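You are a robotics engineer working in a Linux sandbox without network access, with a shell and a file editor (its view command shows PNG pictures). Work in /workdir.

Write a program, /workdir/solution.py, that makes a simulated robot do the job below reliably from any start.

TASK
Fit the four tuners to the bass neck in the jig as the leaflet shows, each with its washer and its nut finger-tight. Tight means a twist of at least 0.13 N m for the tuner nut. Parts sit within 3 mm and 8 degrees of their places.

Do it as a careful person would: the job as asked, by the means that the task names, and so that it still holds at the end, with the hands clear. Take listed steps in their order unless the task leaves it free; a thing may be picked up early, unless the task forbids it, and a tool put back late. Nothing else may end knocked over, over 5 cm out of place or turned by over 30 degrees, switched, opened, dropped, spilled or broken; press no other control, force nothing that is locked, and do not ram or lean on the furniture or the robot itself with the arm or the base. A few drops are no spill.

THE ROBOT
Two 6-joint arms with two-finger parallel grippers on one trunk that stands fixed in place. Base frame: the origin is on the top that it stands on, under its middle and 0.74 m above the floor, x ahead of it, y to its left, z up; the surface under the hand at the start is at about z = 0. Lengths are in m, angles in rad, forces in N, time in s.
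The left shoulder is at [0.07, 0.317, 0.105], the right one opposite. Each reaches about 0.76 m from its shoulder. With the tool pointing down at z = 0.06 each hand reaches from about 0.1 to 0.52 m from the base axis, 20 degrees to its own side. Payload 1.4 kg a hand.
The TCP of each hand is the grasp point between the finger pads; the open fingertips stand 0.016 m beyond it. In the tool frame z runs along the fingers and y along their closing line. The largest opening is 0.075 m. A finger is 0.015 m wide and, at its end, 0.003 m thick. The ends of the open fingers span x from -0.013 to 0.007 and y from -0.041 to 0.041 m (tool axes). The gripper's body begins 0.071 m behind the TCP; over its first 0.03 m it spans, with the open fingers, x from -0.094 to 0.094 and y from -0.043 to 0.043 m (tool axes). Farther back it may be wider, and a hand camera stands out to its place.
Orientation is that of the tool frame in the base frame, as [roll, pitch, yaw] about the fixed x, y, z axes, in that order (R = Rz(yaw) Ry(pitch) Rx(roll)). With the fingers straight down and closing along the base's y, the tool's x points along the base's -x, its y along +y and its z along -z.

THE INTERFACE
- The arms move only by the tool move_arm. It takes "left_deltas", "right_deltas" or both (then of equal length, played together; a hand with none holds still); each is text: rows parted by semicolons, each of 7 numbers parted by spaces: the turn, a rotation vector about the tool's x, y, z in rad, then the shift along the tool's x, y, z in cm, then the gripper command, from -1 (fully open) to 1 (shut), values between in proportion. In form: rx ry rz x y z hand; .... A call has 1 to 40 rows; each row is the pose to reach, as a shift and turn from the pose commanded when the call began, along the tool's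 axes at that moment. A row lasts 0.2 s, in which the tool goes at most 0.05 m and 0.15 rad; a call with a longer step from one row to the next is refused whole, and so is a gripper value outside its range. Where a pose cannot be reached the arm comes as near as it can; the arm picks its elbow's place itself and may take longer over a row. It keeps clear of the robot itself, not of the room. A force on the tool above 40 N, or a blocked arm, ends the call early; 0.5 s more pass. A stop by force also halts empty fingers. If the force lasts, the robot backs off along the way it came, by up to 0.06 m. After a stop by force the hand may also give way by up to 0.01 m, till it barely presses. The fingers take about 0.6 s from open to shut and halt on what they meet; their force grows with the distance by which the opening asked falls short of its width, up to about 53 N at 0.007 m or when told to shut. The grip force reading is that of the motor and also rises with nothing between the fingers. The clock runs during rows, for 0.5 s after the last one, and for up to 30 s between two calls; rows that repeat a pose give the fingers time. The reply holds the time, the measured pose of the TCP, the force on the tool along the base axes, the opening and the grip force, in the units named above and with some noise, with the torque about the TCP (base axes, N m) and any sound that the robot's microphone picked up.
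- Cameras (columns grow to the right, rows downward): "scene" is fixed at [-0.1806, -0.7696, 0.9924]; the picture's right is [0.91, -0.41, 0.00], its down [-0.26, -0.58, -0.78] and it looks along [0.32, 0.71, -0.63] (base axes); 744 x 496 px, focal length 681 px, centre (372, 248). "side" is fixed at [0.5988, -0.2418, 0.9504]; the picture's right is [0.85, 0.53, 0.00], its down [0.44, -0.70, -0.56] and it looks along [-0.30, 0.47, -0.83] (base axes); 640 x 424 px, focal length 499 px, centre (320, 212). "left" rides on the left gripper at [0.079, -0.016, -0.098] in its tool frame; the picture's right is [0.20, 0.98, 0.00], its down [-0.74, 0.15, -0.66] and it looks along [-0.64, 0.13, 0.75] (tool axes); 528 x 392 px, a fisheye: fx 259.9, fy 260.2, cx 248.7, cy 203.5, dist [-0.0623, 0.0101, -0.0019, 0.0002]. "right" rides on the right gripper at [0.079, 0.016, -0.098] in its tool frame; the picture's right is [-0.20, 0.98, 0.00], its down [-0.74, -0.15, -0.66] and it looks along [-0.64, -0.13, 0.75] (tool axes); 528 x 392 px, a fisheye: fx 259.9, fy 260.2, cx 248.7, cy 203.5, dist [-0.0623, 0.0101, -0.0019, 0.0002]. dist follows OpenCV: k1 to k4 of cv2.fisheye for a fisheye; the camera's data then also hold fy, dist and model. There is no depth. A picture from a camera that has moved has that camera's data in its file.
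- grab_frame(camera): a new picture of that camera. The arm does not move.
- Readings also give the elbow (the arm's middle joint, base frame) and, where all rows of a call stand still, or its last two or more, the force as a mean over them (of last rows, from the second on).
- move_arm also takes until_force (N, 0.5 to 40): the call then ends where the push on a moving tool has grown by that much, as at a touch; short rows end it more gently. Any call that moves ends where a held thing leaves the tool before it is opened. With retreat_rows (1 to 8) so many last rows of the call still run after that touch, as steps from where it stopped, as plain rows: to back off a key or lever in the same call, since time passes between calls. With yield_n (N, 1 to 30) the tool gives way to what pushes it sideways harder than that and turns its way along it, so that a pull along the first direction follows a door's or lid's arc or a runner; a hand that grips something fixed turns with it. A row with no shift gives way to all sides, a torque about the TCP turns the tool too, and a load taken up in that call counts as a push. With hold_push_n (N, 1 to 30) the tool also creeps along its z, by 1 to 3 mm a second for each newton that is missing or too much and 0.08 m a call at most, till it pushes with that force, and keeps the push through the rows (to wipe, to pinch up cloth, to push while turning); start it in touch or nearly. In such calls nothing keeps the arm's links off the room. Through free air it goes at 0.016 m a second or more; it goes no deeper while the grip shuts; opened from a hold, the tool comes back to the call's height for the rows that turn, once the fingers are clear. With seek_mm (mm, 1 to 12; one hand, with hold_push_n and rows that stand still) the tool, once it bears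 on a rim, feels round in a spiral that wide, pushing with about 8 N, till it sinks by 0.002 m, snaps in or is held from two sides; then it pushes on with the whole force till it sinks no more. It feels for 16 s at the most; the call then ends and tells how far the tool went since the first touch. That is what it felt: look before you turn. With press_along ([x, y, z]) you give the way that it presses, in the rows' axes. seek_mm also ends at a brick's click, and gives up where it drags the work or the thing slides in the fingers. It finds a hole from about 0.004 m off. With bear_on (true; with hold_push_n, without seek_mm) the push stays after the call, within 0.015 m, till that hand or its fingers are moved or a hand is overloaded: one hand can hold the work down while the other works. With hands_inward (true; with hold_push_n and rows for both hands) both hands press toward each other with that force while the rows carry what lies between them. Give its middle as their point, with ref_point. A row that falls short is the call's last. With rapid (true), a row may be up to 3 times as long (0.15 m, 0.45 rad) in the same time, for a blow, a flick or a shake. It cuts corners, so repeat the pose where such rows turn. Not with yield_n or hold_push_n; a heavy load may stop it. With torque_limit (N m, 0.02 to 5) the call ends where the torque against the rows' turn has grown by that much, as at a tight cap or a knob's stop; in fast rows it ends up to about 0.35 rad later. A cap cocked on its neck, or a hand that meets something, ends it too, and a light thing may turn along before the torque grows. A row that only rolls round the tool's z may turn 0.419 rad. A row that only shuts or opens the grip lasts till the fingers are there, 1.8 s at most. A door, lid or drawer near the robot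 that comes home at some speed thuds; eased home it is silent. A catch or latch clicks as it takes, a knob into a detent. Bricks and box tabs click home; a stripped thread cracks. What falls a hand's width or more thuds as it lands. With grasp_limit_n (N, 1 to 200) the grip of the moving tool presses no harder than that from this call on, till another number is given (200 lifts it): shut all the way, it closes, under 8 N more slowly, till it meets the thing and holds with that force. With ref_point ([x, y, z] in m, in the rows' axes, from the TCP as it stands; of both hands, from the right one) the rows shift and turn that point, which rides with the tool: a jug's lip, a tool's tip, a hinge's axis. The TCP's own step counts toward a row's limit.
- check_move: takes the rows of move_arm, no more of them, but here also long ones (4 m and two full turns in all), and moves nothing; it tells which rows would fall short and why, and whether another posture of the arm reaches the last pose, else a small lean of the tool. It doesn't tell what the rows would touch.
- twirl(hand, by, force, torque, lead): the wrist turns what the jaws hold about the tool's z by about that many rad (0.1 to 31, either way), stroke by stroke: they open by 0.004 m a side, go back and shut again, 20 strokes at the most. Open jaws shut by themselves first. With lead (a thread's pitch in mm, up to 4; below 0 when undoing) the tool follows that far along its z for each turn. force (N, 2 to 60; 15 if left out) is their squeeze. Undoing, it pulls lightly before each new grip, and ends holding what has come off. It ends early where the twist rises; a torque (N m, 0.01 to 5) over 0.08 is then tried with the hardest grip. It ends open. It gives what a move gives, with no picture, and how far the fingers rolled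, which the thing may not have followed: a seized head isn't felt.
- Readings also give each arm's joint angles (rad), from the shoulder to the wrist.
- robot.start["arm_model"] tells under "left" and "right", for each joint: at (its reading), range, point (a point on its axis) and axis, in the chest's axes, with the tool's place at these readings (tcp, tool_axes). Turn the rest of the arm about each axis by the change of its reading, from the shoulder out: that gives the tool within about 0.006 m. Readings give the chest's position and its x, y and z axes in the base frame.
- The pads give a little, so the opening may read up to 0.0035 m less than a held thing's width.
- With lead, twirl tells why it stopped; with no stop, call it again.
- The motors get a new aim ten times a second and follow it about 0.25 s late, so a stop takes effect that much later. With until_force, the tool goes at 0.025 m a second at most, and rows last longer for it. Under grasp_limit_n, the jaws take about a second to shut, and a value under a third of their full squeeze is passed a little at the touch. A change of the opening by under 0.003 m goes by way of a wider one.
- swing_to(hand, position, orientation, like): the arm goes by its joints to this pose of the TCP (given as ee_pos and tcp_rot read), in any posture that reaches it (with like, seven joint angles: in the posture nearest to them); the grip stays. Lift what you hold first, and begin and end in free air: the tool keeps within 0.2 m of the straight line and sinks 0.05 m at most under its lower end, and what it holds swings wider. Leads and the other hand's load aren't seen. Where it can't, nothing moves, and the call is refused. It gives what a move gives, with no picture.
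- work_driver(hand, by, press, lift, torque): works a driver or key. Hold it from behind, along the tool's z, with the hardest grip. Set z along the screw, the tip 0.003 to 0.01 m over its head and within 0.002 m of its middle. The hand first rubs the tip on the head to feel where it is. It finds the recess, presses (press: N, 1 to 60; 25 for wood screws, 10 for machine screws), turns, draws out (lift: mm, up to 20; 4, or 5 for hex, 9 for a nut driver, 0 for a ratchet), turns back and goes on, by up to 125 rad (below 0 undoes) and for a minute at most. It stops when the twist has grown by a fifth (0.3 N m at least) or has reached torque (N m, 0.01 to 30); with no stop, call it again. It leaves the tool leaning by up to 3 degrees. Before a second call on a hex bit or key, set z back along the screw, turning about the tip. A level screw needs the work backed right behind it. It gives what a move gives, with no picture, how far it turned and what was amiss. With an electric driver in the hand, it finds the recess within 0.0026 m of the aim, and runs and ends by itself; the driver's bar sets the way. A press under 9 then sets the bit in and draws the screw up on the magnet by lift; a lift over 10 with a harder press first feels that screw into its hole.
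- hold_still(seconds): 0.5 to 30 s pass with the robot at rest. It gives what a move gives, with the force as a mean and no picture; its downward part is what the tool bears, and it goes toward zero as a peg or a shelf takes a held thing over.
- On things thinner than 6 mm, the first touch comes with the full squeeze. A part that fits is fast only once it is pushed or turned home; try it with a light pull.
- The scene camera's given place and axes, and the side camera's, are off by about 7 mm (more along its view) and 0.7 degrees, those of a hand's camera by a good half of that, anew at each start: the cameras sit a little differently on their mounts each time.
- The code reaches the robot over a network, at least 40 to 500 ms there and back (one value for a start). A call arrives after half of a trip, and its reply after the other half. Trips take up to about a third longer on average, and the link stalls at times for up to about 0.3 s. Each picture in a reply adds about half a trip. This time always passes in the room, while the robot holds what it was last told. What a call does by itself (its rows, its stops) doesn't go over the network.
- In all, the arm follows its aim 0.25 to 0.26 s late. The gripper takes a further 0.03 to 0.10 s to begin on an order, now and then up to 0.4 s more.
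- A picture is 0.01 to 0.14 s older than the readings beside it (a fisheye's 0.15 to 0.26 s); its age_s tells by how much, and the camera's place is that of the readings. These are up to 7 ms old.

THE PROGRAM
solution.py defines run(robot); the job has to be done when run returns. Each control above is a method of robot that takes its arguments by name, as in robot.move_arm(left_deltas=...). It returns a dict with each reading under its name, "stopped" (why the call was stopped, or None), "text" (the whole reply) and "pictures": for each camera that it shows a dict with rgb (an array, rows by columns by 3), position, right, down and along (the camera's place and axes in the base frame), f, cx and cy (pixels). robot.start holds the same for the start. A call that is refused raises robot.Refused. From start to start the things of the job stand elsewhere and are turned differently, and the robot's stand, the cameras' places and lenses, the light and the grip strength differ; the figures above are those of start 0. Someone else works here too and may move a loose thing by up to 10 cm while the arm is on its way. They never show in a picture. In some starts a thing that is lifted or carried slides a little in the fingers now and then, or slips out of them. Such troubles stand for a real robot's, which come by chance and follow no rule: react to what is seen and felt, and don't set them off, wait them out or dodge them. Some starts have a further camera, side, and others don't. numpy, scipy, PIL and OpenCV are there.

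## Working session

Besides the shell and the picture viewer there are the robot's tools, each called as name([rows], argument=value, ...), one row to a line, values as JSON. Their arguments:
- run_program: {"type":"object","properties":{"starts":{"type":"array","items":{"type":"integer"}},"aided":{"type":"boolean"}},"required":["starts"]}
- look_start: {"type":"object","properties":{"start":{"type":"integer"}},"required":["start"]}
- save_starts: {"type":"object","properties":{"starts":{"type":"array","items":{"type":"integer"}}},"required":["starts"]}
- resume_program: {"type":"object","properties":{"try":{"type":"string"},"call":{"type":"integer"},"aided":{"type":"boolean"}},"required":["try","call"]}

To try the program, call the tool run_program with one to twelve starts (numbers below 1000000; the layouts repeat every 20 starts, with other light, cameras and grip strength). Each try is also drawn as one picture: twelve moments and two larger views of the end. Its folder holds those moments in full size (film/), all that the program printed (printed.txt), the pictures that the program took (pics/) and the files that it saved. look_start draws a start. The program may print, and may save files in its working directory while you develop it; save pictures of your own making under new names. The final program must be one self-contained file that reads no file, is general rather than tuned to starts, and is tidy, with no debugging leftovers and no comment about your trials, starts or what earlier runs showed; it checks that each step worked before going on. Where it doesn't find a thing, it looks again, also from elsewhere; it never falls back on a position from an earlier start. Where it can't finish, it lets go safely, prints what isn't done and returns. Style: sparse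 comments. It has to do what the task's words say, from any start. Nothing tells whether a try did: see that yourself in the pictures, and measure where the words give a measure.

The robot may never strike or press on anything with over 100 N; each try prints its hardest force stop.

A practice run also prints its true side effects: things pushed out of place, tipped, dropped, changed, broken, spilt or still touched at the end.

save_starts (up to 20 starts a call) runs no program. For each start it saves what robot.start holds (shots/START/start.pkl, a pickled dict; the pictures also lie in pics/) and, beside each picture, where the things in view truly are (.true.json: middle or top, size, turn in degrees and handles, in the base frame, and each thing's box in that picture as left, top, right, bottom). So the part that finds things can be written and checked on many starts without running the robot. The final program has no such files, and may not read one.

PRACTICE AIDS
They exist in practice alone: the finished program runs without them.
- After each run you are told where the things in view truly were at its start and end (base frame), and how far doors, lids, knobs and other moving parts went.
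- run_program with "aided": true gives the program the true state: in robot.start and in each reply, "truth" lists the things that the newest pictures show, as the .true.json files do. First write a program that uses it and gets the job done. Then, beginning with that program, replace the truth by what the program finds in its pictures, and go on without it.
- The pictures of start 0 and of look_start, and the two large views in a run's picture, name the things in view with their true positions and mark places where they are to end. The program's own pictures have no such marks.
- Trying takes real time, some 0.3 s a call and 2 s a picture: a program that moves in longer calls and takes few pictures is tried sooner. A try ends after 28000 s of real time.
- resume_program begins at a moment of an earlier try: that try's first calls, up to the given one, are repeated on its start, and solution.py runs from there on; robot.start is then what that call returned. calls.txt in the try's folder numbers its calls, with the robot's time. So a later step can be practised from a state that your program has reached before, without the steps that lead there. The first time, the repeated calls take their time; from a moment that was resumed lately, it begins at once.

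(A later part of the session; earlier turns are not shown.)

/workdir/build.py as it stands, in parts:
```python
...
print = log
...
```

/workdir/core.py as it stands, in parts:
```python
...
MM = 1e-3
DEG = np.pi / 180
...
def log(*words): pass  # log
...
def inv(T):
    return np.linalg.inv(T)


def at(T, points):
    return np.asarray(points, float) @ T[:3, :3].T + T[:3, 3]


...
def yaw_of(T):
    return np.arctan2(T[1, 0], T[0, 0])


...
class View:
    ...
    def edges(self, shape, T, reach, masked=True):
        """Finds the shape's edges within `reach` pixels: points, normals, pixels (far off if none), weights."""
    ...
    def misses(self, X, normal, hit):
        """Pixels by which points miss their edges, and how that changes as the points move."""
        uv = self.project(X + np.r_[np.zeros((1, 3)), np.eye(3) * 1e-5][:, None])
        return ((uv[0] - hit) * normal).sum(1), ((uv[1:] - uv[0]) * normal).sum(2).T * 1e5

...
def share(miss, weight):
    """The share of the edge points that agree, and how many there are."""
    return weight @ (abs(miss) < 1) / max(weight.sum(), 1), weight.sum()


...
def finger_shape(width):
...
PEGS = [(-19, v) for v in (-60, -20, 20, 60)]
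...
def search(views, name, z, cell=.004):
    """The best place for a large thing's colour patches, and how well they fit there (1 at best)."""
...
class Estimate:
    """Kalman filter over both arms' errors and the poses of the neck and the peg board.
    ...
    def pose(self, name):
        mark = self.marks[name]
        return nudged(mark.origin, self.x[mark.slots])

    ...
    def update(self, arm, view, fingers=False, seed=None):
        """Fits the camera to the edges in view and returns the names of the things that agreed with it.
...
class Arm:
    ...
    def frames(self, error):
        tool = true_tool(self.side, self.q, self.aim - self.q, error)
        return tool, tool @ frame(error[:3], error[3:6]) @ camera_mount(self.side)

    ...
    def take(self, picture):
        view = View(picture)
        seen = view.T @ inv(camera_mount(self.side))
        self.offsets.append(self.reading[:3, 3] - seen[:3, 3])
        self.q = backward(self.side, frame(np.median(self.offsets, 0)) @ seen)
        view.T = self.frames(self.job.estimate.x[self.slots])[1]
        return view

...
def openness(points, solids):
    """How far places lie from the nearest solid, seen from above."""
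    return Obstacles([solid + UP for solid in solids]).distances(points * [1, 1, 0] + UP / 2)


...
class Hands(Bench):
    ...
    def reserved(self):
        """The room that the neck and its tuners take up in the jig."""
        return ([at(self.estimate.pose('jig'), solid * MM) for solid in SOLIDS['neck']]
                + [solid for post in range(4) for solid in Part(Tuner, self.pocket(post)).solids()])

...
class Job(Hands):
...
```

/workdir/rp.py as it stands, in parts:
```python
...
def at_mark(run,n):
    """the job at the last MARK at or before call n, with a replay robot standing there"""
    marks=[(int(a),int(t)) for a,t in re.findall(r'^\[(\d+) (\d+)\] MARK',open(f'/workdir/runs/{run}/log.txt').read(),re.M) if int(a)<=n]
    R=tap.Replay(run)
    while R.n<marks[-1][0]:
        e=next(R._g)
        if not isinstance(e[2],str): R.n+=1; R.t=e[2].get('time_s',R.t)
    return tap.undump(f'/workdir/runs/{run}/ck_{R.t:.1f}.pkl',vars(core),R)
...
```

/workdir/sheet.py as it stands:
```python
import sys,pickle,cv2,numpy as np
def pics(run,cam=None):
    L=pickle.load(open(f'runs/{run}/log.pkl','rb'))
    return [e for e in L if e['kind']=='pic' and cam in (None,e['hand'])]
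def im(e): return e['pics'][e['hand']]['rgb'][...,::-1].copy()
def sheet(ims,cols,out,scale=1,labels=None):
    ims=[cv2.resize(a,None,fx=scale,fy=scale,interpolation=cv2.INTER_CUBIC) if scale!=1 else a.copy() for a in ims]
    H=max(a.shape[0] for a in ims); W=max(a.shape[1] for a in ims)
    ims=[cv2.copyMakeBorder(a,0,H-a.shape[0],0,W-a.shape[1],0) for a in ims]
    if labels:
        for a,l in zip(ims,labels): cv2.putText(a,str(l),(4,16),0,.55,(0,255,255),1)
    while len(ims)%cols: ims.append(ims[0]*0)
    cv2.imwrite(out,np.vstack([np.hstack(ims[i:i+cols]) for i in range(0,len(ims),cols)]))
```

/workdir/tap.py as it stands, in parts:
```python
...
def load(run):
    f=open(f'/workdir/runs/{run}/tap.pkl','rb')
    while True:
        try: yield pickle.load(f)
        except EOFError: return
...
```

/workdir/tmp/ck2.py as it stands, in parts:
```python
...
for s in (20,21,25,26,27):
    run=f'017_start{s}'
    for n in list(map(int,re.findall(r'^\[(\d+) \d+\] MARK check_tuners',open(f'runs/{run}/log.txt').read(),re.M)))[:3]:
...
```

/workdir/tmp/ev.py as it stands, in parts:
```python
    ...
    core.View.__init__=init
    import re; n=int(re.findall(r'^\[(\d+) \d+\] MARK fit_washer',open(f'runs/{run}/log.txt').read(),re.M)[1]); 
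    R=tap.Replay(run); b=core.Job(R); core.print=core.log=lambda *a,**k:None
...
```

View /workdir/v/a.png

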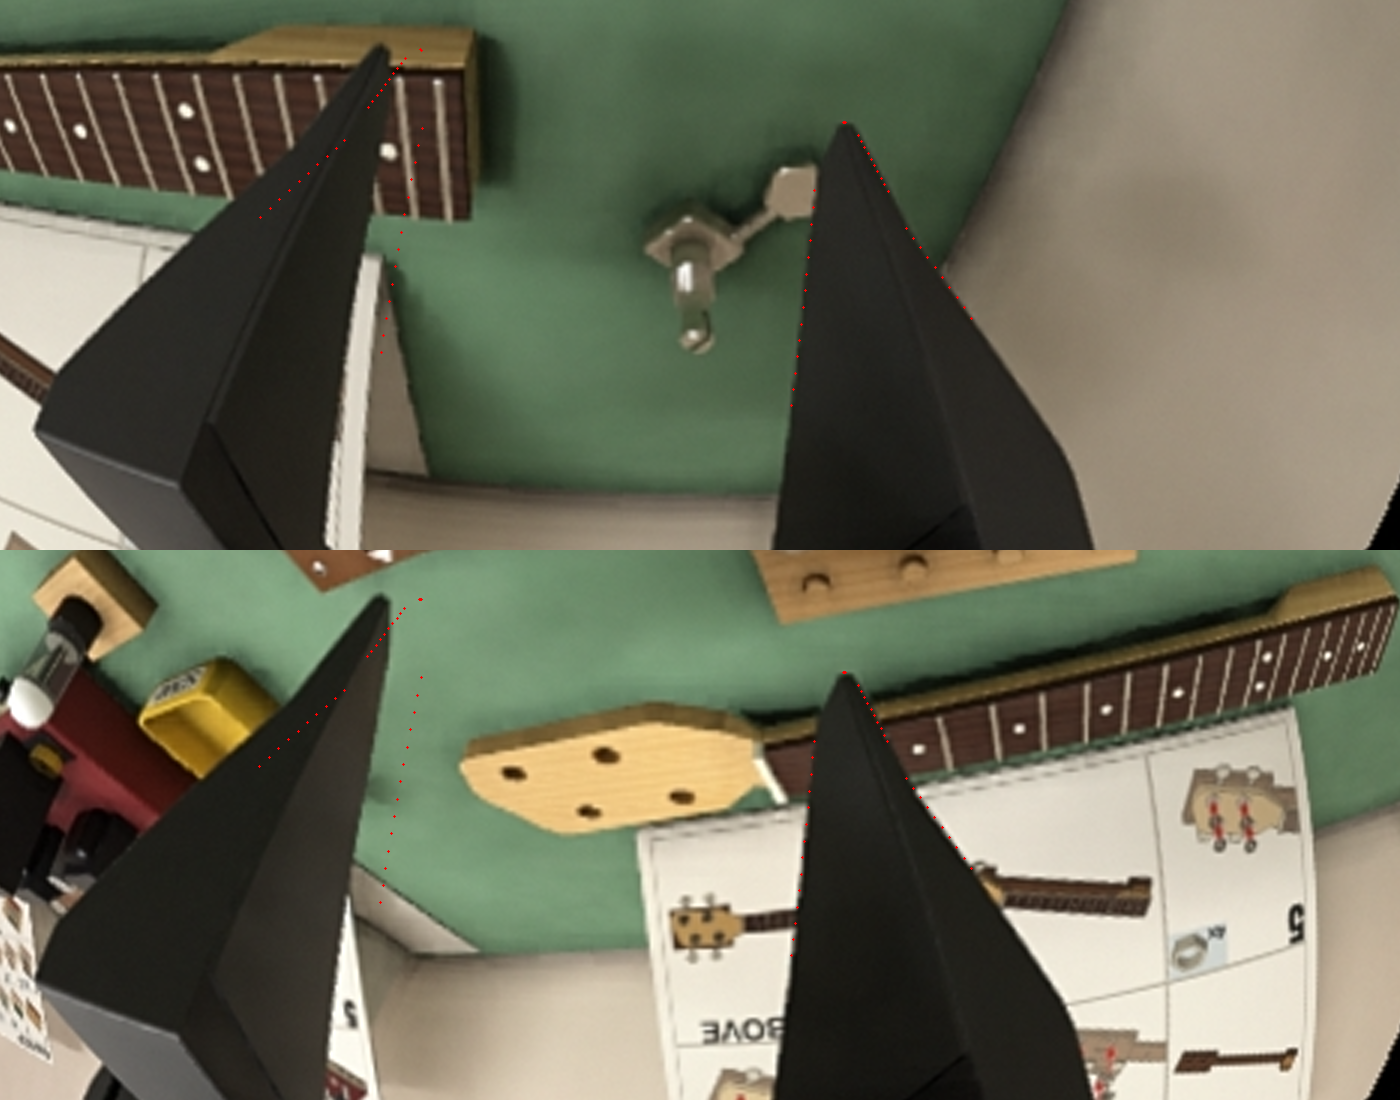

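save_starts(starts=[5000,5001,5002,5003,5004,5005,5006,5007,5008,5009,5010,5011,5012,5013,5014,5015,5016,5017,5018,5019])

```text
shots/5000: start.pkl, pics/000_scene.true.json, pics/000_right.true.json, pics/000_left.true.json, pics/000_side.true.json
shots/5001: start.pkl, pics/000_scene.true.json, pics/000_right.true.json, pics/000_left.true.json, pics/000_side.true.json
shots/5002: start.pkl, pics/000_scene.true.json, pics/000_right.true.json, pics/000_left.true.json, pics/000_side.true.json
shots/5003: start.pkl, pics/000_scene.true.json, pics/000_right.true.json, pics/000_left.true.json, pics/000_side.true.json
shots/5004: start.pkl, pics/000_scene.true.json, pics/000_right.true.json, pics/000_left.true.json, pics/000_side.true.json
shots/5005: start.pkl, pics/000_scene.true.json, pics/000_right.true.json, pics/000_left.true.json, pics/000_side.true.json
shots/5006: start.pkl, pics/000_scene.true.json, pics/000_right.true.json, pics/000_left.true.json, pics/000_side.true.json
shots/5007: start.pkl, pics/000_scene.true.json, pics/000_right.true.json, pics/000_left.true.json, pics/000_side.true.json
shots/5008: start.pkl, pics/000_scene.true.json, pics/000_right.true.json, pics/000_left.true.json, pics/000_side.true.json
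shots/5009: start.pkl, pics/000_scene.true.json, pics/000_right.true.json, pics/000_left.true.json, pics/000_side.true.json
shots/5010: start.pkl, pics/000_scene.true.json, pics/000_right.true.json, pics/000_left.true.json, pics/000_side.true.json
shots/5011: start.pkl, pics/000_scene.true.json, pics/000_right.true.json, pics/000_left.true.json, pics/000_side.true.json
shots/5012: start.pkl, pics/000_scene.true.json, pics/000_right.true.json, pics/000_left.true.json, pics/000_side.true.json
shots/5013: start.pkl, pics/000_scene.true.json, pics/000_right.true.json, pics/000_left.true.json, pics/000_side.true.json
shots/5014: start.pkl, pics/000_scene.true.json, pics/000_right.true.json, pics/000_left.true.json, pics/000_side.true.json
shots/5015: start.pkl, pics/000_scene.true.json, pics/000_right.true.json, pics/000_left.true.json, pics/000_side.true.json
shots/5016: start.pkl, pics/000_scene.true.json, pics/000_right.true.json, pics/000_left.true.json, pics/000_side.true.json
shots/5017: start.pkl, pics/000_scene.true.json, pics/000_right.true.json, pics/000_left.true.json, pics/000_side.true.json
shots/5018: start.pkl, pics/000_scene.true.json, pics/000_right.true.json, pics/000_left.true.json, pics/000_side.true.json
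shots/5019: start.pkl, pics/000_scene.true.json, pics/000_right.true.json, pics/000_left.true.json, pics/000_side.true.json
```

```bash
cd /workdir; ls shots | tr '\n' ' '
```

```text
0 1 10 11 12 13 14 15 16 17 18 19 2 3 4 5 5000 5001 5002 5003 5004 5005 5006 5007 5008 5009 5010 5011 5012 5013 5014 5015 5016 5017 5018 5019 6 7 8 9 
```

```bash
cd /workdir; export OMP_NUM_THREADS=1 OPENBLAS_NUM_THREADS=1; cat > tmp/fg2.py <<'E'
import sys,os,time; sys.path.insert(0,'/workdir')
from viz import *
import core
np.set_printoptions(precision=1,suppress=True,linewidth=190)
class R: pass
X=[]
for s in list(range(20))+list(range(5000,5020)):
    r=R(); r.start=pickle.load(open(f'shots/{s}/start.pkl','rb')); b=Job(r)
    for arm in b.arms:
        v=arm.take(r.start['pictures'][arm.name]); t=time.time()
        b.estimate.update(arm,v,fingers=True); t=time.time()-t
        def sh(x):
            tool,v.T=arm.frames(x); P,nn,hit,wt=v.edges(finger_shape(arm.width),tool,2.5,False); m=v.misses(P,nn,hit)[0]
            y=at(inv(tool),P)[:,1]; return [round(float(share(m[k],wt[k])[0]),2) for k in (y<0,y>0)]
        x0=b.estimate.x[arm.slots].copy(); s0=sh(x0)
        # exhaustive
        best_=(sum(s0),x0)
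        if min(s0)<.8:
            for i in range(30):
                e=Estimate(); e.random=np.random.default_rng(i); e.x[arm.slots][:3]=e.random.normal(size=3)*.005
                e.update(arm,v,fingers=True); x=e.x[arm.slots].copy(); best_=max(best_,(sum(sh(x)),x),key=lambda p:p[0])
        X.append(np.r_[arm.side,best_[1][:6]/MM])
        print(s,arm.name,s0,x0[:6]/MM,f'{t:.2f}s',*( ('->',sh(best_[1]),best_[1][:6]/MM) if min(s0)<.8 else ()))
X=np.array(X)
for side in (1,-1): x=X[X[:,0]==side,1:]; print(x.mean(0),x.std(0)); print(np.cov(x[:,:3].T))
E
python tmp/fg2.py
```

```text
0 right [0.84, 1.0] [-2.1  1.8  8.  -3.9  2.6 -2.1] 0.05s
0 left [0.86, 1.0] [ 4.  -0.3 -1.3  0.2  1.8 -1.6] 0.05s
1 right [1.0, 1.0] [ 6.4  3.5 -4.7 -0.5 -0.8 -1.7] 0.04s
1 left [0.84, 1.0] [-1.8  1.3  0.8 -1.6  1.2 -1. ] 0.04s
2 right [1.0, 1.0] [-0.5  1.1  1.9 -1.1  3.4 -2.4] 0.04s
2 left [0.85, 1.0] [ 1.2  1.3 -4.6  0.6  1.4 -3.3] 0.04s
3 right [1.0, 1.0] [ 4.2 -1.  -5.8  3.   3.5 -2.8] 0.04s
3 left [0.89, 1.0] [ 0.3 -0.9 -1.8 -0.7  0.1 -0. ] 0.04s
4 right [1.0, 1.0] [ 2.9  1.2 -7.1 -0.5 -1.1 -1.5] 0.05s
4 left [1.0, 1.0] [-4.   3.2  0.7  0.9 -0.6 -2.8] 0.05s
5 right [1.0, 0.97] [-0.7  2.8 -0.9 -2.1 -1.5  2.6] 0.05s
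5 left [0.9, 1.0] [ 4.8  1.   0.9  1.5  2.2 -3.1] 0.05s
6 right [1.0, 1.0] [-4.2 -0.8  3.   2.8 -0.4 -4.1] 0.05s
6 left [0.8, 1.0] [-3.4 -1.5 -1.  -2.2 -0.3  3.6] 0.05s
7 right [1.0, 0.97] [ 3.5  2.2  2.6 -1.1 -0.7 -3.4] 0.05s
7 left [0.85, 1.0] [-2.8  3.2  1.6 -2.   0.2 -1.9] 0.04s
8 right [0.97, 0.97] [-4.3  0.8 -3.5  3.5 -4.5 -2.1] 0.04s
8 left [0.92, 0.99] [ 5.1  1.5 -2.8 -3.5 -2.3 -1.3] 0.04s
9 right [1.0, 1.0] [ 4.6 -2.1 -3.2  3.6  1.4 -2.5] 0.04s
9 left [0.74, 0.91] [-0.9 -2.  -0.9 -0.3  1.7 -0. ] 0.04s -> [0.76, 0.91] [-1.  -2.  -0.9 -0.3  1.5  0.1]
10 right [1.0, 1.0] [-5.8  5.4  0.8 -3.5 -3.6  1. ] 0.04s
10 left [1.0, 1.0] [ 8.4  2.8 -2.8 -2.1  1.   1.2] 0.05s
11 right [1.0, 0.98] [-4.7 -1.4  4.9 -2.4  0.6  2.8] 0.05s
11 left [0.86, 1.0] [-0.2  1.3 -0.7  3.   0.6 -2.6] 0.05s
12 right [1.0, 1.0] [-5.6  2.   0.4 -4.5 -0.8  2.2] 0.05s
12 left [0.82, 1.0] [ 3.5  0.7  2.2  3.3  1.3 -2.5] 0.05s
13 right [1.0, 1.0] [ 7.7  1.7 -5.6 -0.1  1.  -0.2] 0.05s
13 left [0.91, 1.0] [-1.1 -3.1 -3.2 -5.4  0.9  4.3] 0.04s
14 right [1.0, 1.0] [-3.2  5.4  3.2  0.9 -0.2  0.4] 0.04s
14 left [0.84, 1.0] [-1.3 -0.1  0.5 -0.2  2.3 -2.7] 0.04s
15 right [1.0, 0.97] [-6.3  2.5  5.7  0.6  0.8 -2.5] 0.04s
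15 left [0.82, 1.0] [ 1.4  2.8  1.2  1.7  0.6 -3.4] 0.04s
16 right [1.0, 1.0] [-1.3 -3.5 -0.8 -2.8  1.2  3. ] 0.04s
16 left [0.81, 1.0] [-4.2  1.6 10.9 -3.2  4.3  2. ] 0.04s
17 right [1.0, 1.0] [ 1.2  0.7  0.5  3.5  1.6 -3.4] 0.04s
17 left [0.93, 1.0] [ 1.2  2.6  0.2 -0.8  3.6 -2.7] 0.05s
18 right [1.0, 1.0] [-5.6 -1.6  5.1 -4.1 -0.4  2.4] 0.05s
18 left [0.86, 1.0] [-1.7  5.   3.2 -1.1  0.6 -1.8] 0.05s
19 right [1.0, 1.0] [ 6.2 -2.2 -8.5 -4.7 -0.6  5.3] 0.04s
19 left [0.82, 1.0] [ 2.2  1.3  0.8  2.9  0.4 -2.9] 0.04s
5000 right [0.86, 1.0] [-1.3  2.1  7.6 -1.6  2.7 -0.5] 0.04s
5000 left [0.85, 1.0] [-5.3 -2.5  1.8  2.5  2.4 -2.5] 0.04s
5001 right [1.0, 1.0] [ 0.5 -1.1  1.3 -0.4 -2.6  0.6] 0.04s
5001 left [0.91, 1.0] [ 2.1  0.1 -0.8 -0.8 -1.8 -1. ] 0.04s
5002 right [1.0, 1.0] [-2.8 -0.6  2.  -1.5  2.4  0.9] 0.04s
5002 left [0.84, 1.0] [-0.4  1.6 -1.5  2.6  0.2 -4.5] 0.04s
5003 right [1.0, 1.0] [ 2.9  2.5 -1.1 -2.7 -0.2  1.6] 0.05s
5003 left [0.82, 1.0] [ 1.4 -1.1 -4.7 -0.8 -2.8  1.4] 0.04s
5004 right [1.0, 1.0] [-1.1  0.7 -3.2 -2.6  0.9  2.7] 0.04s
5004 left [1.0, 1.0] [-5.3  1.8  0.2 -0.9 -1.9  1.8] 0.04s
5005 right [1.0, 0.99] [ 1.3  1.   8.1 -1.4  2.4 -2.3] 0.04s
5005 left [0.9, 1.0] [ 3.2  6.7 -3.  -3.2  0.1  1.9] 0.04s
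5006 right [1.0, 1.0] [-4.8  1.2  4.6 -4.2 -0.3 -2.6] 0.04s
5006 left [0.87, 1.0] [ 1.7  2.5  0.7 -1.2  1.6 -2.6] 0.04s
5007 right [1.0, 1.0] [ 2.3 -2.7 -4.  -3.7  2.   3.6] 0.04s
5007 left [0.24, 0.72] [ 0.4  1.4 -7.5  0.3 -1.1 -2. ] 0.04s -> [0.78, 1.0] [-7.6  6.9  5.3  1.5 -0.5 -4.9]
5008 right [0.98, 1.0] [ 1.4  0.1  0.2  0.2  0.3 -1.7] 0.05s
5008 left [0.96, 1.0] [-2.5 -1.1 -2.3 -1.4  0.8  1.6] 0.04s
5009 right [1.0, 0.97] [ 6.   1.4 -5.1  1.6 -3.1  0.2] 0.04s
5009 left [0.73, 0.95] [-10.4   2.3   4.4  -3.5  -0.1   4.7] 0.09s -> [0.73, 0.97] [-10.4   2.3   4.4  -3.4   0.    4.9]
5010 right [1.0, 1.0] [ 2.6 -0.2 -0.9  1.4 -0.  -2.3] 0.04s
5010 left [0.95, 1.0] [ 2.  -0.2  3.  -4.2  1.7 -1.7] 0.04s
5011 right [1.0, 0.98] [-2.3 -2.8 -3.5  2.9 -3.8 -2.8] 0.06s
5011 left [0.91, 1.0] [ 1.  -1.9 -2.5  0.7 -0.3 -1.1] 0.04s
5012 right [1.0, 1.0] [-2.5  3.8  1.1 -2.4  0.1  1.4] 0.04s
5012 left [0.86, 0.87] [-1.3 -0.9 -4.8  0.6 -1.5 -1.6] 0.04s
5013 right [1.0, 1.0] [ 5.  -2.4 -2.   2.  -2.3 -0.6] 0.04s
5013 left [0.75, 1.0] [-1.7 -0.4  0.6 -0.9  0.4 -0.2] 0.04s -> [0.79, 1.0] [-1.7 -0.4  0.7 -0.9  0.4 -0.3]
5014 right [1.0, 1.0] [-3.   0.   3.8 -5.8  2.5  0.9] 0.05s
5014 left [0.92, 1.0] [  3.7   0.8 -10.4  -1.5   0.2  -0.7] 0.04s
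5015 right [1.0, 1.0] [-1.9  4.1 -2.3  1.2  0.9 -5.2] 0.04s
5015 left [0.82, 1.0] [ 1.2 -0.4 -1.6  2.5 -0.6 -4.5] 0.05s
5016 right [1.0, 1.0] [ 1.5 -2.7 -3.4 -0.6  1.6 -0.2] 0.04s
5016 left [0.83, 1.0] [ 9.2  2.9 -4.2 -1.4  4.  -1.7] 0.05s
5017 right [1.0, 1.0] [-4.   4.1 -1.1 -1.4  3.5 -1.8] 0.05s
5017 left [0.91, 1.0] [-0.2 -4.8 -0.1 -2.   2.   2.5] 0.05s
5018 right [1.0, 1.0] [-4.9 -0.8 10.  -1.8  6.8 -2.1] 0.05s
5018 left [0.86, 1.0] [-7.2  2.   4.1 -2.7 -3.8  0.8] 0.04s
5019 right [1.0, 0.9] [-3.6  1.4 -0.7 -5.2  0.7  2.1] 0.05s
5019 left [0.92, 1.0] [ 2.2 -0.2 -3.8 -0.5  1.1  0.3] 0.05s
[-0.4  0.7  0.2 -1.   0.4 -0.4] [3.9 2.3 4.4 2.6 2.2 2.4]
[[ 15.4  -1.8 -10.7]
 [ -1.8   5.3   1.6]
 [-10.7   1.6  19.6]]
[-0.1  0.9 -0.4 -0.6  0.6 -0.9] [4.  2.4 3.5 2.1 1.7 2.4]
[[16.2 -0.2 -7.8]
 [-0.2  5.8  2.2]
 [-7.8  2.2 12.3]]
```

```bash
cd /workdir; export OMP_NUM_THREADS=1 OPENBLAS_NUM_THREADS=1; grep MARK runs/019_start32/log.txt | head -3; N=$(grep MARK runs/019_start32/log.txt | head -1 | sed 's/^\[\([0-9]*\).*/\1/'); python tmp/map.py 019_start32 $N | tail -1; python - <<'E'
import sys; sys.path.insert(0,'/workdir')
from viz import *
import json,glob
names=set()
for s in range(20):
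    for f in glob.glob(f'/workdir/shots/{s}/pics/*.true.json'):
        for t in json.load(open(f))['things']: names.add(t['name'])
print(names)
for s in (12,5012):
    T={}
    for f in glob.glob(f'/workdir/shots/{s}/pics/*.true.json'):
        for t in json.load(open(f))['things']: T[(t['name'],tuple(t['centre']))]=t
    for k,t in T.items(): print(s,k,t.get('size'),t.get('yaw'))
E
python - <<'E'
import cv2,numpy as np
a=cv2.imread('/workdir/v/a.png'); b=cv2.imread('/workdir/shots/12/pics/000_scene.png'); b=cv2.resize(b,(1200,800),interpolation=cv2.INTER_CUBIC)
cv2.imwrite('/workdir/v/a.png',np.vstack([a,b]))
E
```

```text
[33 54] MARK survey
[61 106] MARK seat_tuner
[92 174] MARK seat_tuner
214
{'tuner washer', 'bass neck', 'scrap tray', 'blown tube', 'bass neck leaflet', 'tube cage', 'tuner nut', 'thumb nut', 'bass tuner', 'tube rest'}
12 ('bass neck', (0.476, -0.021, 0.016)) [0.528, 0.088, 0.031] -90.0
12 ('bass tuner', (0.42, 0.375, 0.027)) [0.037, 0.066, 0.054] -36.0
12 ('tuner washer', (0.348, -0.033, 0.016)) [0.025, 0.025, 0.002] 80.0
12 ('bass tuner', (0.16, 0.21, 0.027)) [0.037, 0.066, 0.054] -168.0
12 ('tuner washer', (0.341, -0.073, 0.016)) [0.025, 0.025, 0.002] 80.0
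12 ('bass tuner', (0.364, 0.269, 0.027)) [0.037, 0.066, 0.054] 10.0
12 ('tuner washer', (0.334, -0.112, 0.016)) [0.025, 0.025, 0.002] 80.0
12 ('bass tuner', (0.371, 0.095, 0.027)) [0.037, 0.066, 0.054] -63.0
12 ('tuner washer', (0.327, -0.151, 0.016)) [0.025, 0.025, 0.002] 80.0
12 ('tuner nut', (0.182, 0.113, 0.004)) [0.019, 0.022, 0.007] -65.0
12 ('tuner nut', (0.316, 0.389, 0.004)) [0.019, 0.022, 0.007] 28.0
12 ('tuner nut', (0.401, -0.025, 0.012)) [0.019, 0.022, 0.007] 149.0
12 ('tuner nut', (0.205, -0.044, 0.004)) [0.019, 0.022, 0.007] -79.0
12 ('scrap tray', (0.392, -0.395, 0.016)) [0.09, 0.14, 0.032] -90.0
12 ('blown tube', (0.247, -0.405, 0.052)) [0.032, 0.032, 0.086] -90.0
12 ('tube rest', (0.247, -0.405, 0.01)) [0.07, 0.06, 0.02] -90.0
5012 ('bass neck', (0.476, -0.021, 0.016)) [0.528, 0.088, 0.031] -90.0
5012 ('bass tuner', (0.42, 0.375, 0.027)) [0.037, 0.066, 0.054] -36.0
5012 ('tuner washer', (0.348, -0.033, 0.016)) [0.025, 0.025, 0.002] 80.0
5012 ('bass tuner', (0.16, 0.21, 0.027)) [0.037, 0.066, 0.054] -168.0
5012 ('tuner washer', (0.341, -0.073, 0.016)) [0.025, 0.025, 0.002] 80.0
5012 ('bass tuner', (0.364, 0.269, 0.027)) [0.037, 0.066, 0.054] 10.0
5012 ('tuner washer', (0.334, -0.112, 0.016)) [0.025, 0.025, 0.002] 80.0
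5012 ('bass tuner', (0.371, 0.095, 0.027)) [0.037, 0.066, 0.054] -63.0
5012 ('tuner washer', (0.327, -0.151, 0.016)) [0.025, 0.025, 0.002] 80.0
5012 ('tuner nut', (0.182, 0.113, 0.004)) [0.019, 0.022, 0.007] -65.0
5012 ('tuner nut', (0.316, 0.389, 0.004)) [0.019, 0.022, 0.007] 28.0
5012 ('tuner nut', (0.401, -0.025, 0.012)) [0.019, 0.022, 0.007] 149.0
5012 ('tuner nut', (0.205, -0.044, 0.004)) [0.019, 0.022, 0.007] -79.0
5012 ('scrap tray', (0.392, -0.395, 0.016)) [0.09, 0.14, 0.032] -90.0
5012 ('blown tube', (0.247, -0.405, 0.052)) [0.032, 0.032, 0.086] -90.0
5012 ('tube rest', (0.247, -0.405, 0.01)) [0.07, 0.06, 0.02] -90.0
```

View /workdir/v/a.png

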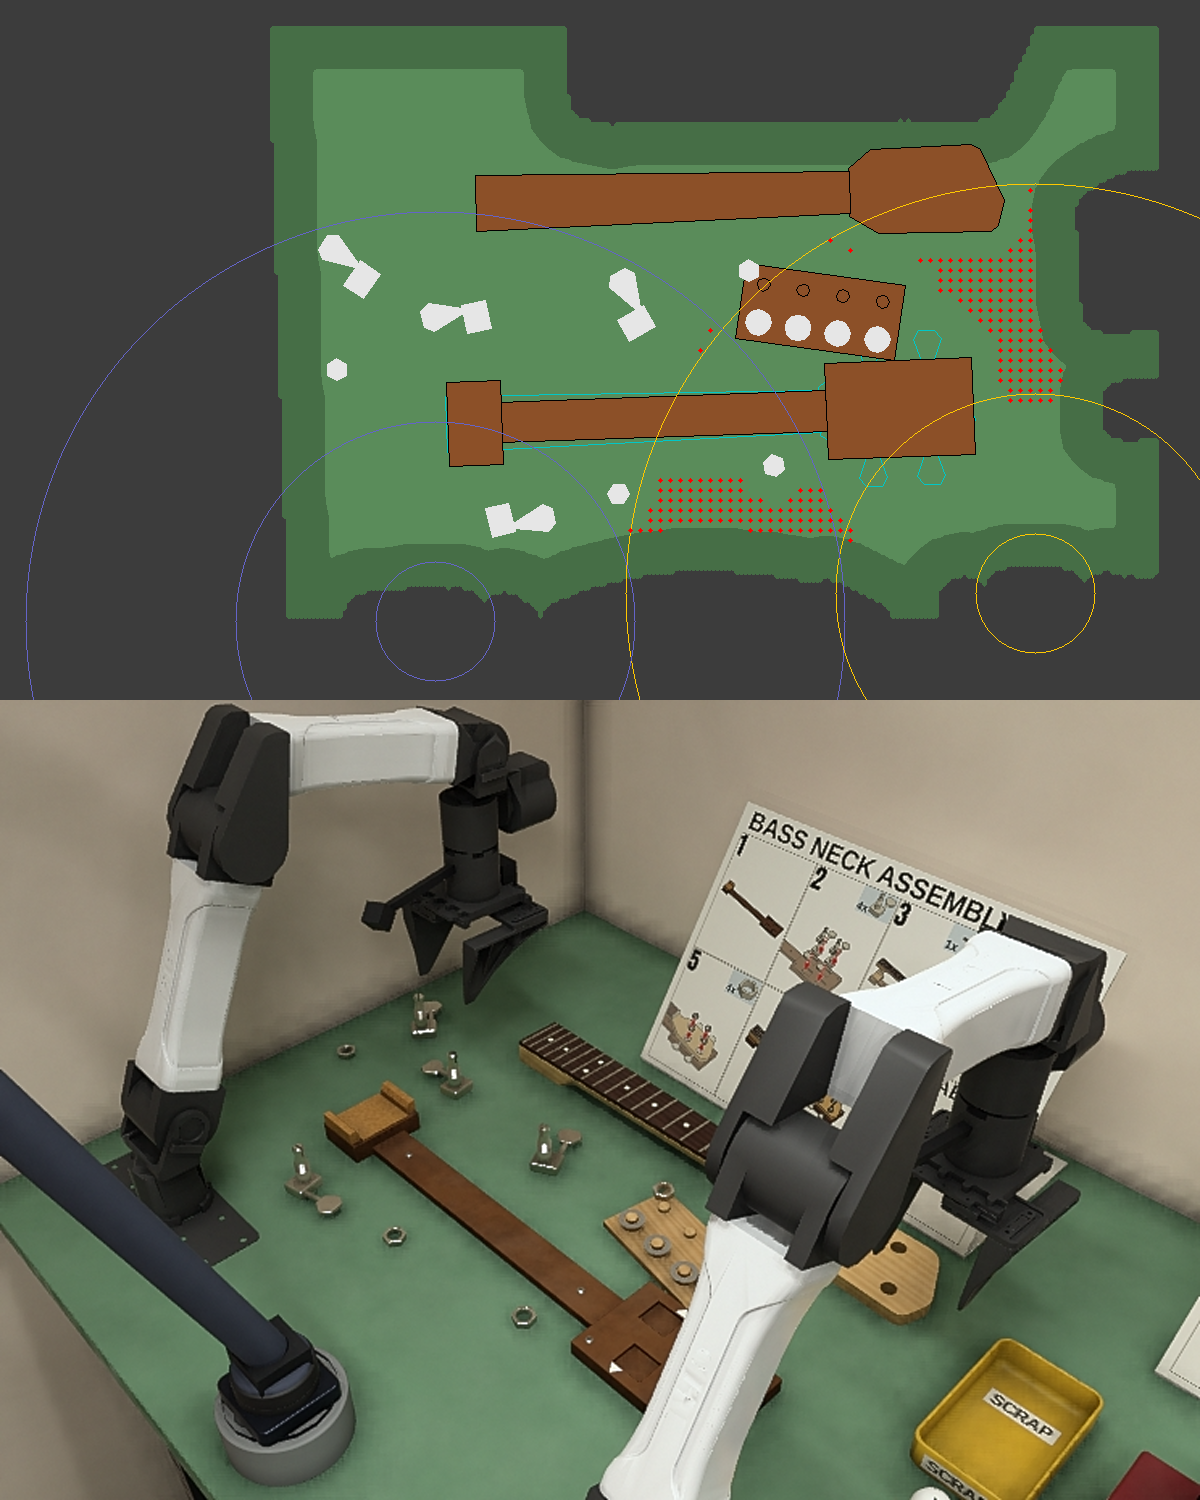

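```bash
cd /workdir; export OMP_NUM_THREADS=1 OPENBLAS_NUM_THREADS=1; grep -hE "Trouble" runs/019_start*/log.txt runs/017_start*/log.txt | sed 's/^\[[0-9 ]*\] //' | cut -c1-90 | sort | uniq -c | sort -rn | head -30; grep -E "slipped" runs/01[79]_start*/log.txt; python - <<'E'
import sys,re; sys.path.insert(0,'/workdir')
from rp import *
for run in [f'017_start{s}' for s in range(20,28)]+[f'019_start{s}' for s in range(28,40)]:
    try:
        n=int(re.search(r'^\[(\d+) \d+\] MARK',open(f'runs/{run}/log.txt').read(),re.M)[1]); b=at_mark(run,n)
        T=b.estimate.pose('board'); P=at(T,np.array([(s*u,v,0) for u,v in PEGS for s in (1,-1)])*MM)
        o=(openness(P,b.reserved()).reshape(4,2)-[.0125,.0065])/MM
        print(run,o.min(0),(inv(b.jig)@T)[:2,3]/MM,round(yaw_of(inv(b.jig)@T)/DEG))
    except Exception as e: print(run,repr(e))
E
```

```text
     60 Trouble: no tuner can be picked up.
     33 Trouble: no part that is needed can be picked up.
     31 Trouble: the left arm stopped: out of reach.
     11 Trouble: the neck is no longer where it was.
     10 Trouble: no washer can be picked up.
      9 Trouble: the right arm stopped: out of reach.
      7 Trouble: the headstock has caught on a tuner.
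      7 Trouble: a tuner sits oddly in the fingers.
      7 Trouble: a tuner is no longer where it was.
      2 Trouble: the fingers missed a tuner.
      2 Trouble: the fingers do not get down round a tuner.
      1 Trouble: the left arm stopped: stopped in row 8 (left hand): the held thing left the tool;
      1 Trouble: the left arm stopped: stopped in row 3 (left hand): the arm was blocked; the comm
      1 Trouble: the left arm stopped: stopped in row 3 (left hand): the arm was blocked (forearm 
      1 Trouble: the left arm stopped: stopped in row 15 (left hand): the arm was blocked; the com
      1 Trouble: the left arm stopped: stopped in row 11 (left hand): the held thing left the tool
      1 Trouble: a nut is no longer where it was.
      1 Trouble: a move was refused: it found no way there; nothing moved.
017_start20 [43.3 79.4] [101.  186.3] 2
017_start21 [35.3 79.2] [ 93.1 218.8] -4
017_start22 [43.8 85.6] [103.5 203.2] 4
017_start23 [44. 76.] [ 99.7 187.4] 0
017_start24 [30.1 73.8] [ 92. 180.] 6
017_start25 [40.2 81.5] [100.6 193.1] 5
017_start26 [11.5 39.1] [103.8 120.9] 0
017_start27 [44. 76.] [ 99.7 187.4] 0
019_start28 [44.1 76. ] [ 99.7 187.3] 0
019_start29 [42.3 76.5] [103.1 167.1] 0
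019_start30 [44.1 76. ] [ 99.7 187.5] 0
019_start31 [20.2 64.2] [ 77.2 190.7] 1
019_start32 [-16.5  23.7] [99.1 76.6] -10
019_start33 [49.7 79.4] [104.9 187.7] -2
019_start34 [56.5 90.4] [115.6 181. ] -1
019_start35 [43.9 75.8] [ 99.6 187.6] 0
019_start36 [44.  75.9] [ 99.6 187.2] 0
019_start37 [44. 76.] [ 99.7 187.1] 0
019_start38 [25.8 69.7] [ 84.8 214.4] 3
019_start39 [43.9 74.1] [ 98.7 191.4] -1
```

```bash
cd /workdir; export OMP_NUM_THREADS=1 OPENBLAS_NUM_THREADS=1; grep -nE "parts|seek|inspect|Trouble|shift|fetch" runs/019_start32/log.txt | cut -c1-220 | sed -n 1,60p; cat tmp/lk.py
```

```text
20:[33 54] parts W[ 321 -137   16] W[327 -97  16] W[333 -57  16] W[338 -18  16] T[142 241  27] T[336 106  27] T[341 264  27] T[379 380  27] N[291 404   4] N[390  -8  11] N[195 -34   3] N[166 122   4]
21:[33 54] shift tuner left 0.3 [336.  106.1  -0. ] 0
32:[44 72] fetch tuner right 0.5 [309.7  41.1   0. ] 0
44:[61 106] shift tuner left 0.4 [142.4 240.6  -0. ] 0
55:[73 129] fetch tuner right 0.12 [158.3  59.2   0. ] 0
69:[92 174] shift tuner left 0.3 [341.4 263.7   0. ] 0
74:[96 183] Trouble: a tuner is no longer where it was.
76:[98 186] seek [341.4 263.7  27. ]
80:[105 198] MARK seek
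81:[105 198] parts W[ 321 -137   16] W[327 -97  16] W[333 -57  16] W[338 -18  16] T[379 380  27] N[291 404   4] N[390  -8  11] N[195 -34   3] N[166 122   4] T[370 184  27]
82:[105 198] shift tuner left 0.42 [369.5 184.4  -0. ] 0
94:[117 221] fetch tuner right 0.74 [310.1  38.9   0. ] 0
113:[145 284] shift tuner left 0.3 [378.9 379.8  -0. ] 0
124:[157 307] fetch tuner right 0.43 [159.6  58.7   0. ] 0
138:[176 353] shift nut right 0.01 [194.8 -33.6  -0. ] 0
156:[193 386] fetch tuner right 0.0 [ 227.3 -145.    12. ] 0
228:[272 543] fetch washer right 0.03 [326.9 -97.2  15. ] 0
250:[296 606] seek [ 321.  -136.9   16. ]
260:[308 631] inspect [534. 156.  11.]
264:[315 648] inspect [ 54. 196.  11.]
268:[321 664] inspect [604. 206.  11.]
285:[353 722] inspect [622. 462.  11.]
289:[359 736] inspect [534. 160.  11.]
293:[365 752] inspect [534.  58.  11.]
297:[371 766] inspect [596. 198.  11.]
301:[378 784] MARK seek
302:[378 784] parts W[333 -57  16] W[338 -18  16] N[291 404   4] N[390  -8  11] N[170 -40   4] N[166 122   4]
303:[378 784] fetch washer right 0.24 [332.6 -57.5  15. ] 0
324:[402 832] inspect [622. 462.  11.]
328:[409 848] inspect [534. 160.  11.]
332:[415 864] inspect [534.  58.  11.]
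336:[421 878] inspect [596. 198.  11.]
353:[453 935] inspect [534. 158.  11.]
357:[459 950] inspect [532. 124.  11.]
361:[465 965] inspect [ 66. 216.  11.]
365:[471 980] inspect [ 624. -272.   11.]
369:[479 998] MARK seek
370:[479 998] parts W[338 -18  16] N[291 404   4] N[390  -8  11] N[170 -40   4] N[166 122   4]
371:[479 998] fetch washer right 0.05 [338.2 -17.9  15. ] 0
392:[502 1043] inspect [534. 158.  11.]
396:[509 1060] inspect [532. 124.  11.]
400:[515 1074] inspect [ 66. 216.  11.]
404:[521 1089] inspect [ 624. -272.   11.]
421:[553 1146] inspect [ 620. -280.   11.]
425:[560 1163] inspect [534.  92.  11.]
429:[567 1180] inspect [ 226. -282.   11.]
433:[575 1196] MARK seek
434:[575 1196] parts N[291 404   4] N[390  -8  11] N[170 -40   4] N[166 122   4]
435:[575 1196] Trouble: no washer can be picked up.
441:[583 1210] inspect [ 620. -280.   11.]
445:[589 1226] inspect [534.  92.  11.]
449:[596 1243] inspect [ 226. -282.   11.]
466:[628 1295] inspect [534.  56.  11.]
470:[634 1311] inspect [ 538. -176.   11.]
474:[641 1327] inspect [604. 202.  11.]
478:[649 1348] MARK seek
479:[649 1348] parts N[291 404   4] N[390  -8  11] N[170 -40   4] N[166 122   4]
480:[649 1348] Trouble: no washer can be picked up.
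486:[658 1363] inspect [534.  56.  11.]
490:[665 1382] inspect [ 538. -176.   11.]
"""lk.py run:n ... : the looks at these calls with the model edges drawn"""
import sys; sys.path.insert(0,'/workdir')
from rp import *
ims=[]
for a in sys.argv[1:]:
    run,ns=a.split(':'); ns=[int(n) for n in ns.split(',')]; own(run); b=upto(run,ns[0]-1,ns[-1])
    for v in b.looks:
        if v.n in ns:
            m=v.without([s for p in v.parts for s in p.solids()]) if not os.environ.get('PARTS') else v
            im=draw(m,v.items+([(getattr(p.kind,'shape',None) if hasattr(p.kind,'shape') else p.kind.shapes[0],p.T) for p in v.parts] if os.environ.get('PARTS') else []),2); cv2.putText(im,f'{run[-3:]} {v.n}',(4,24),0,.8,(0,255,255),2); ims.append(im[:640,:1000])
sheet(ims,2,'v/a.png')
```

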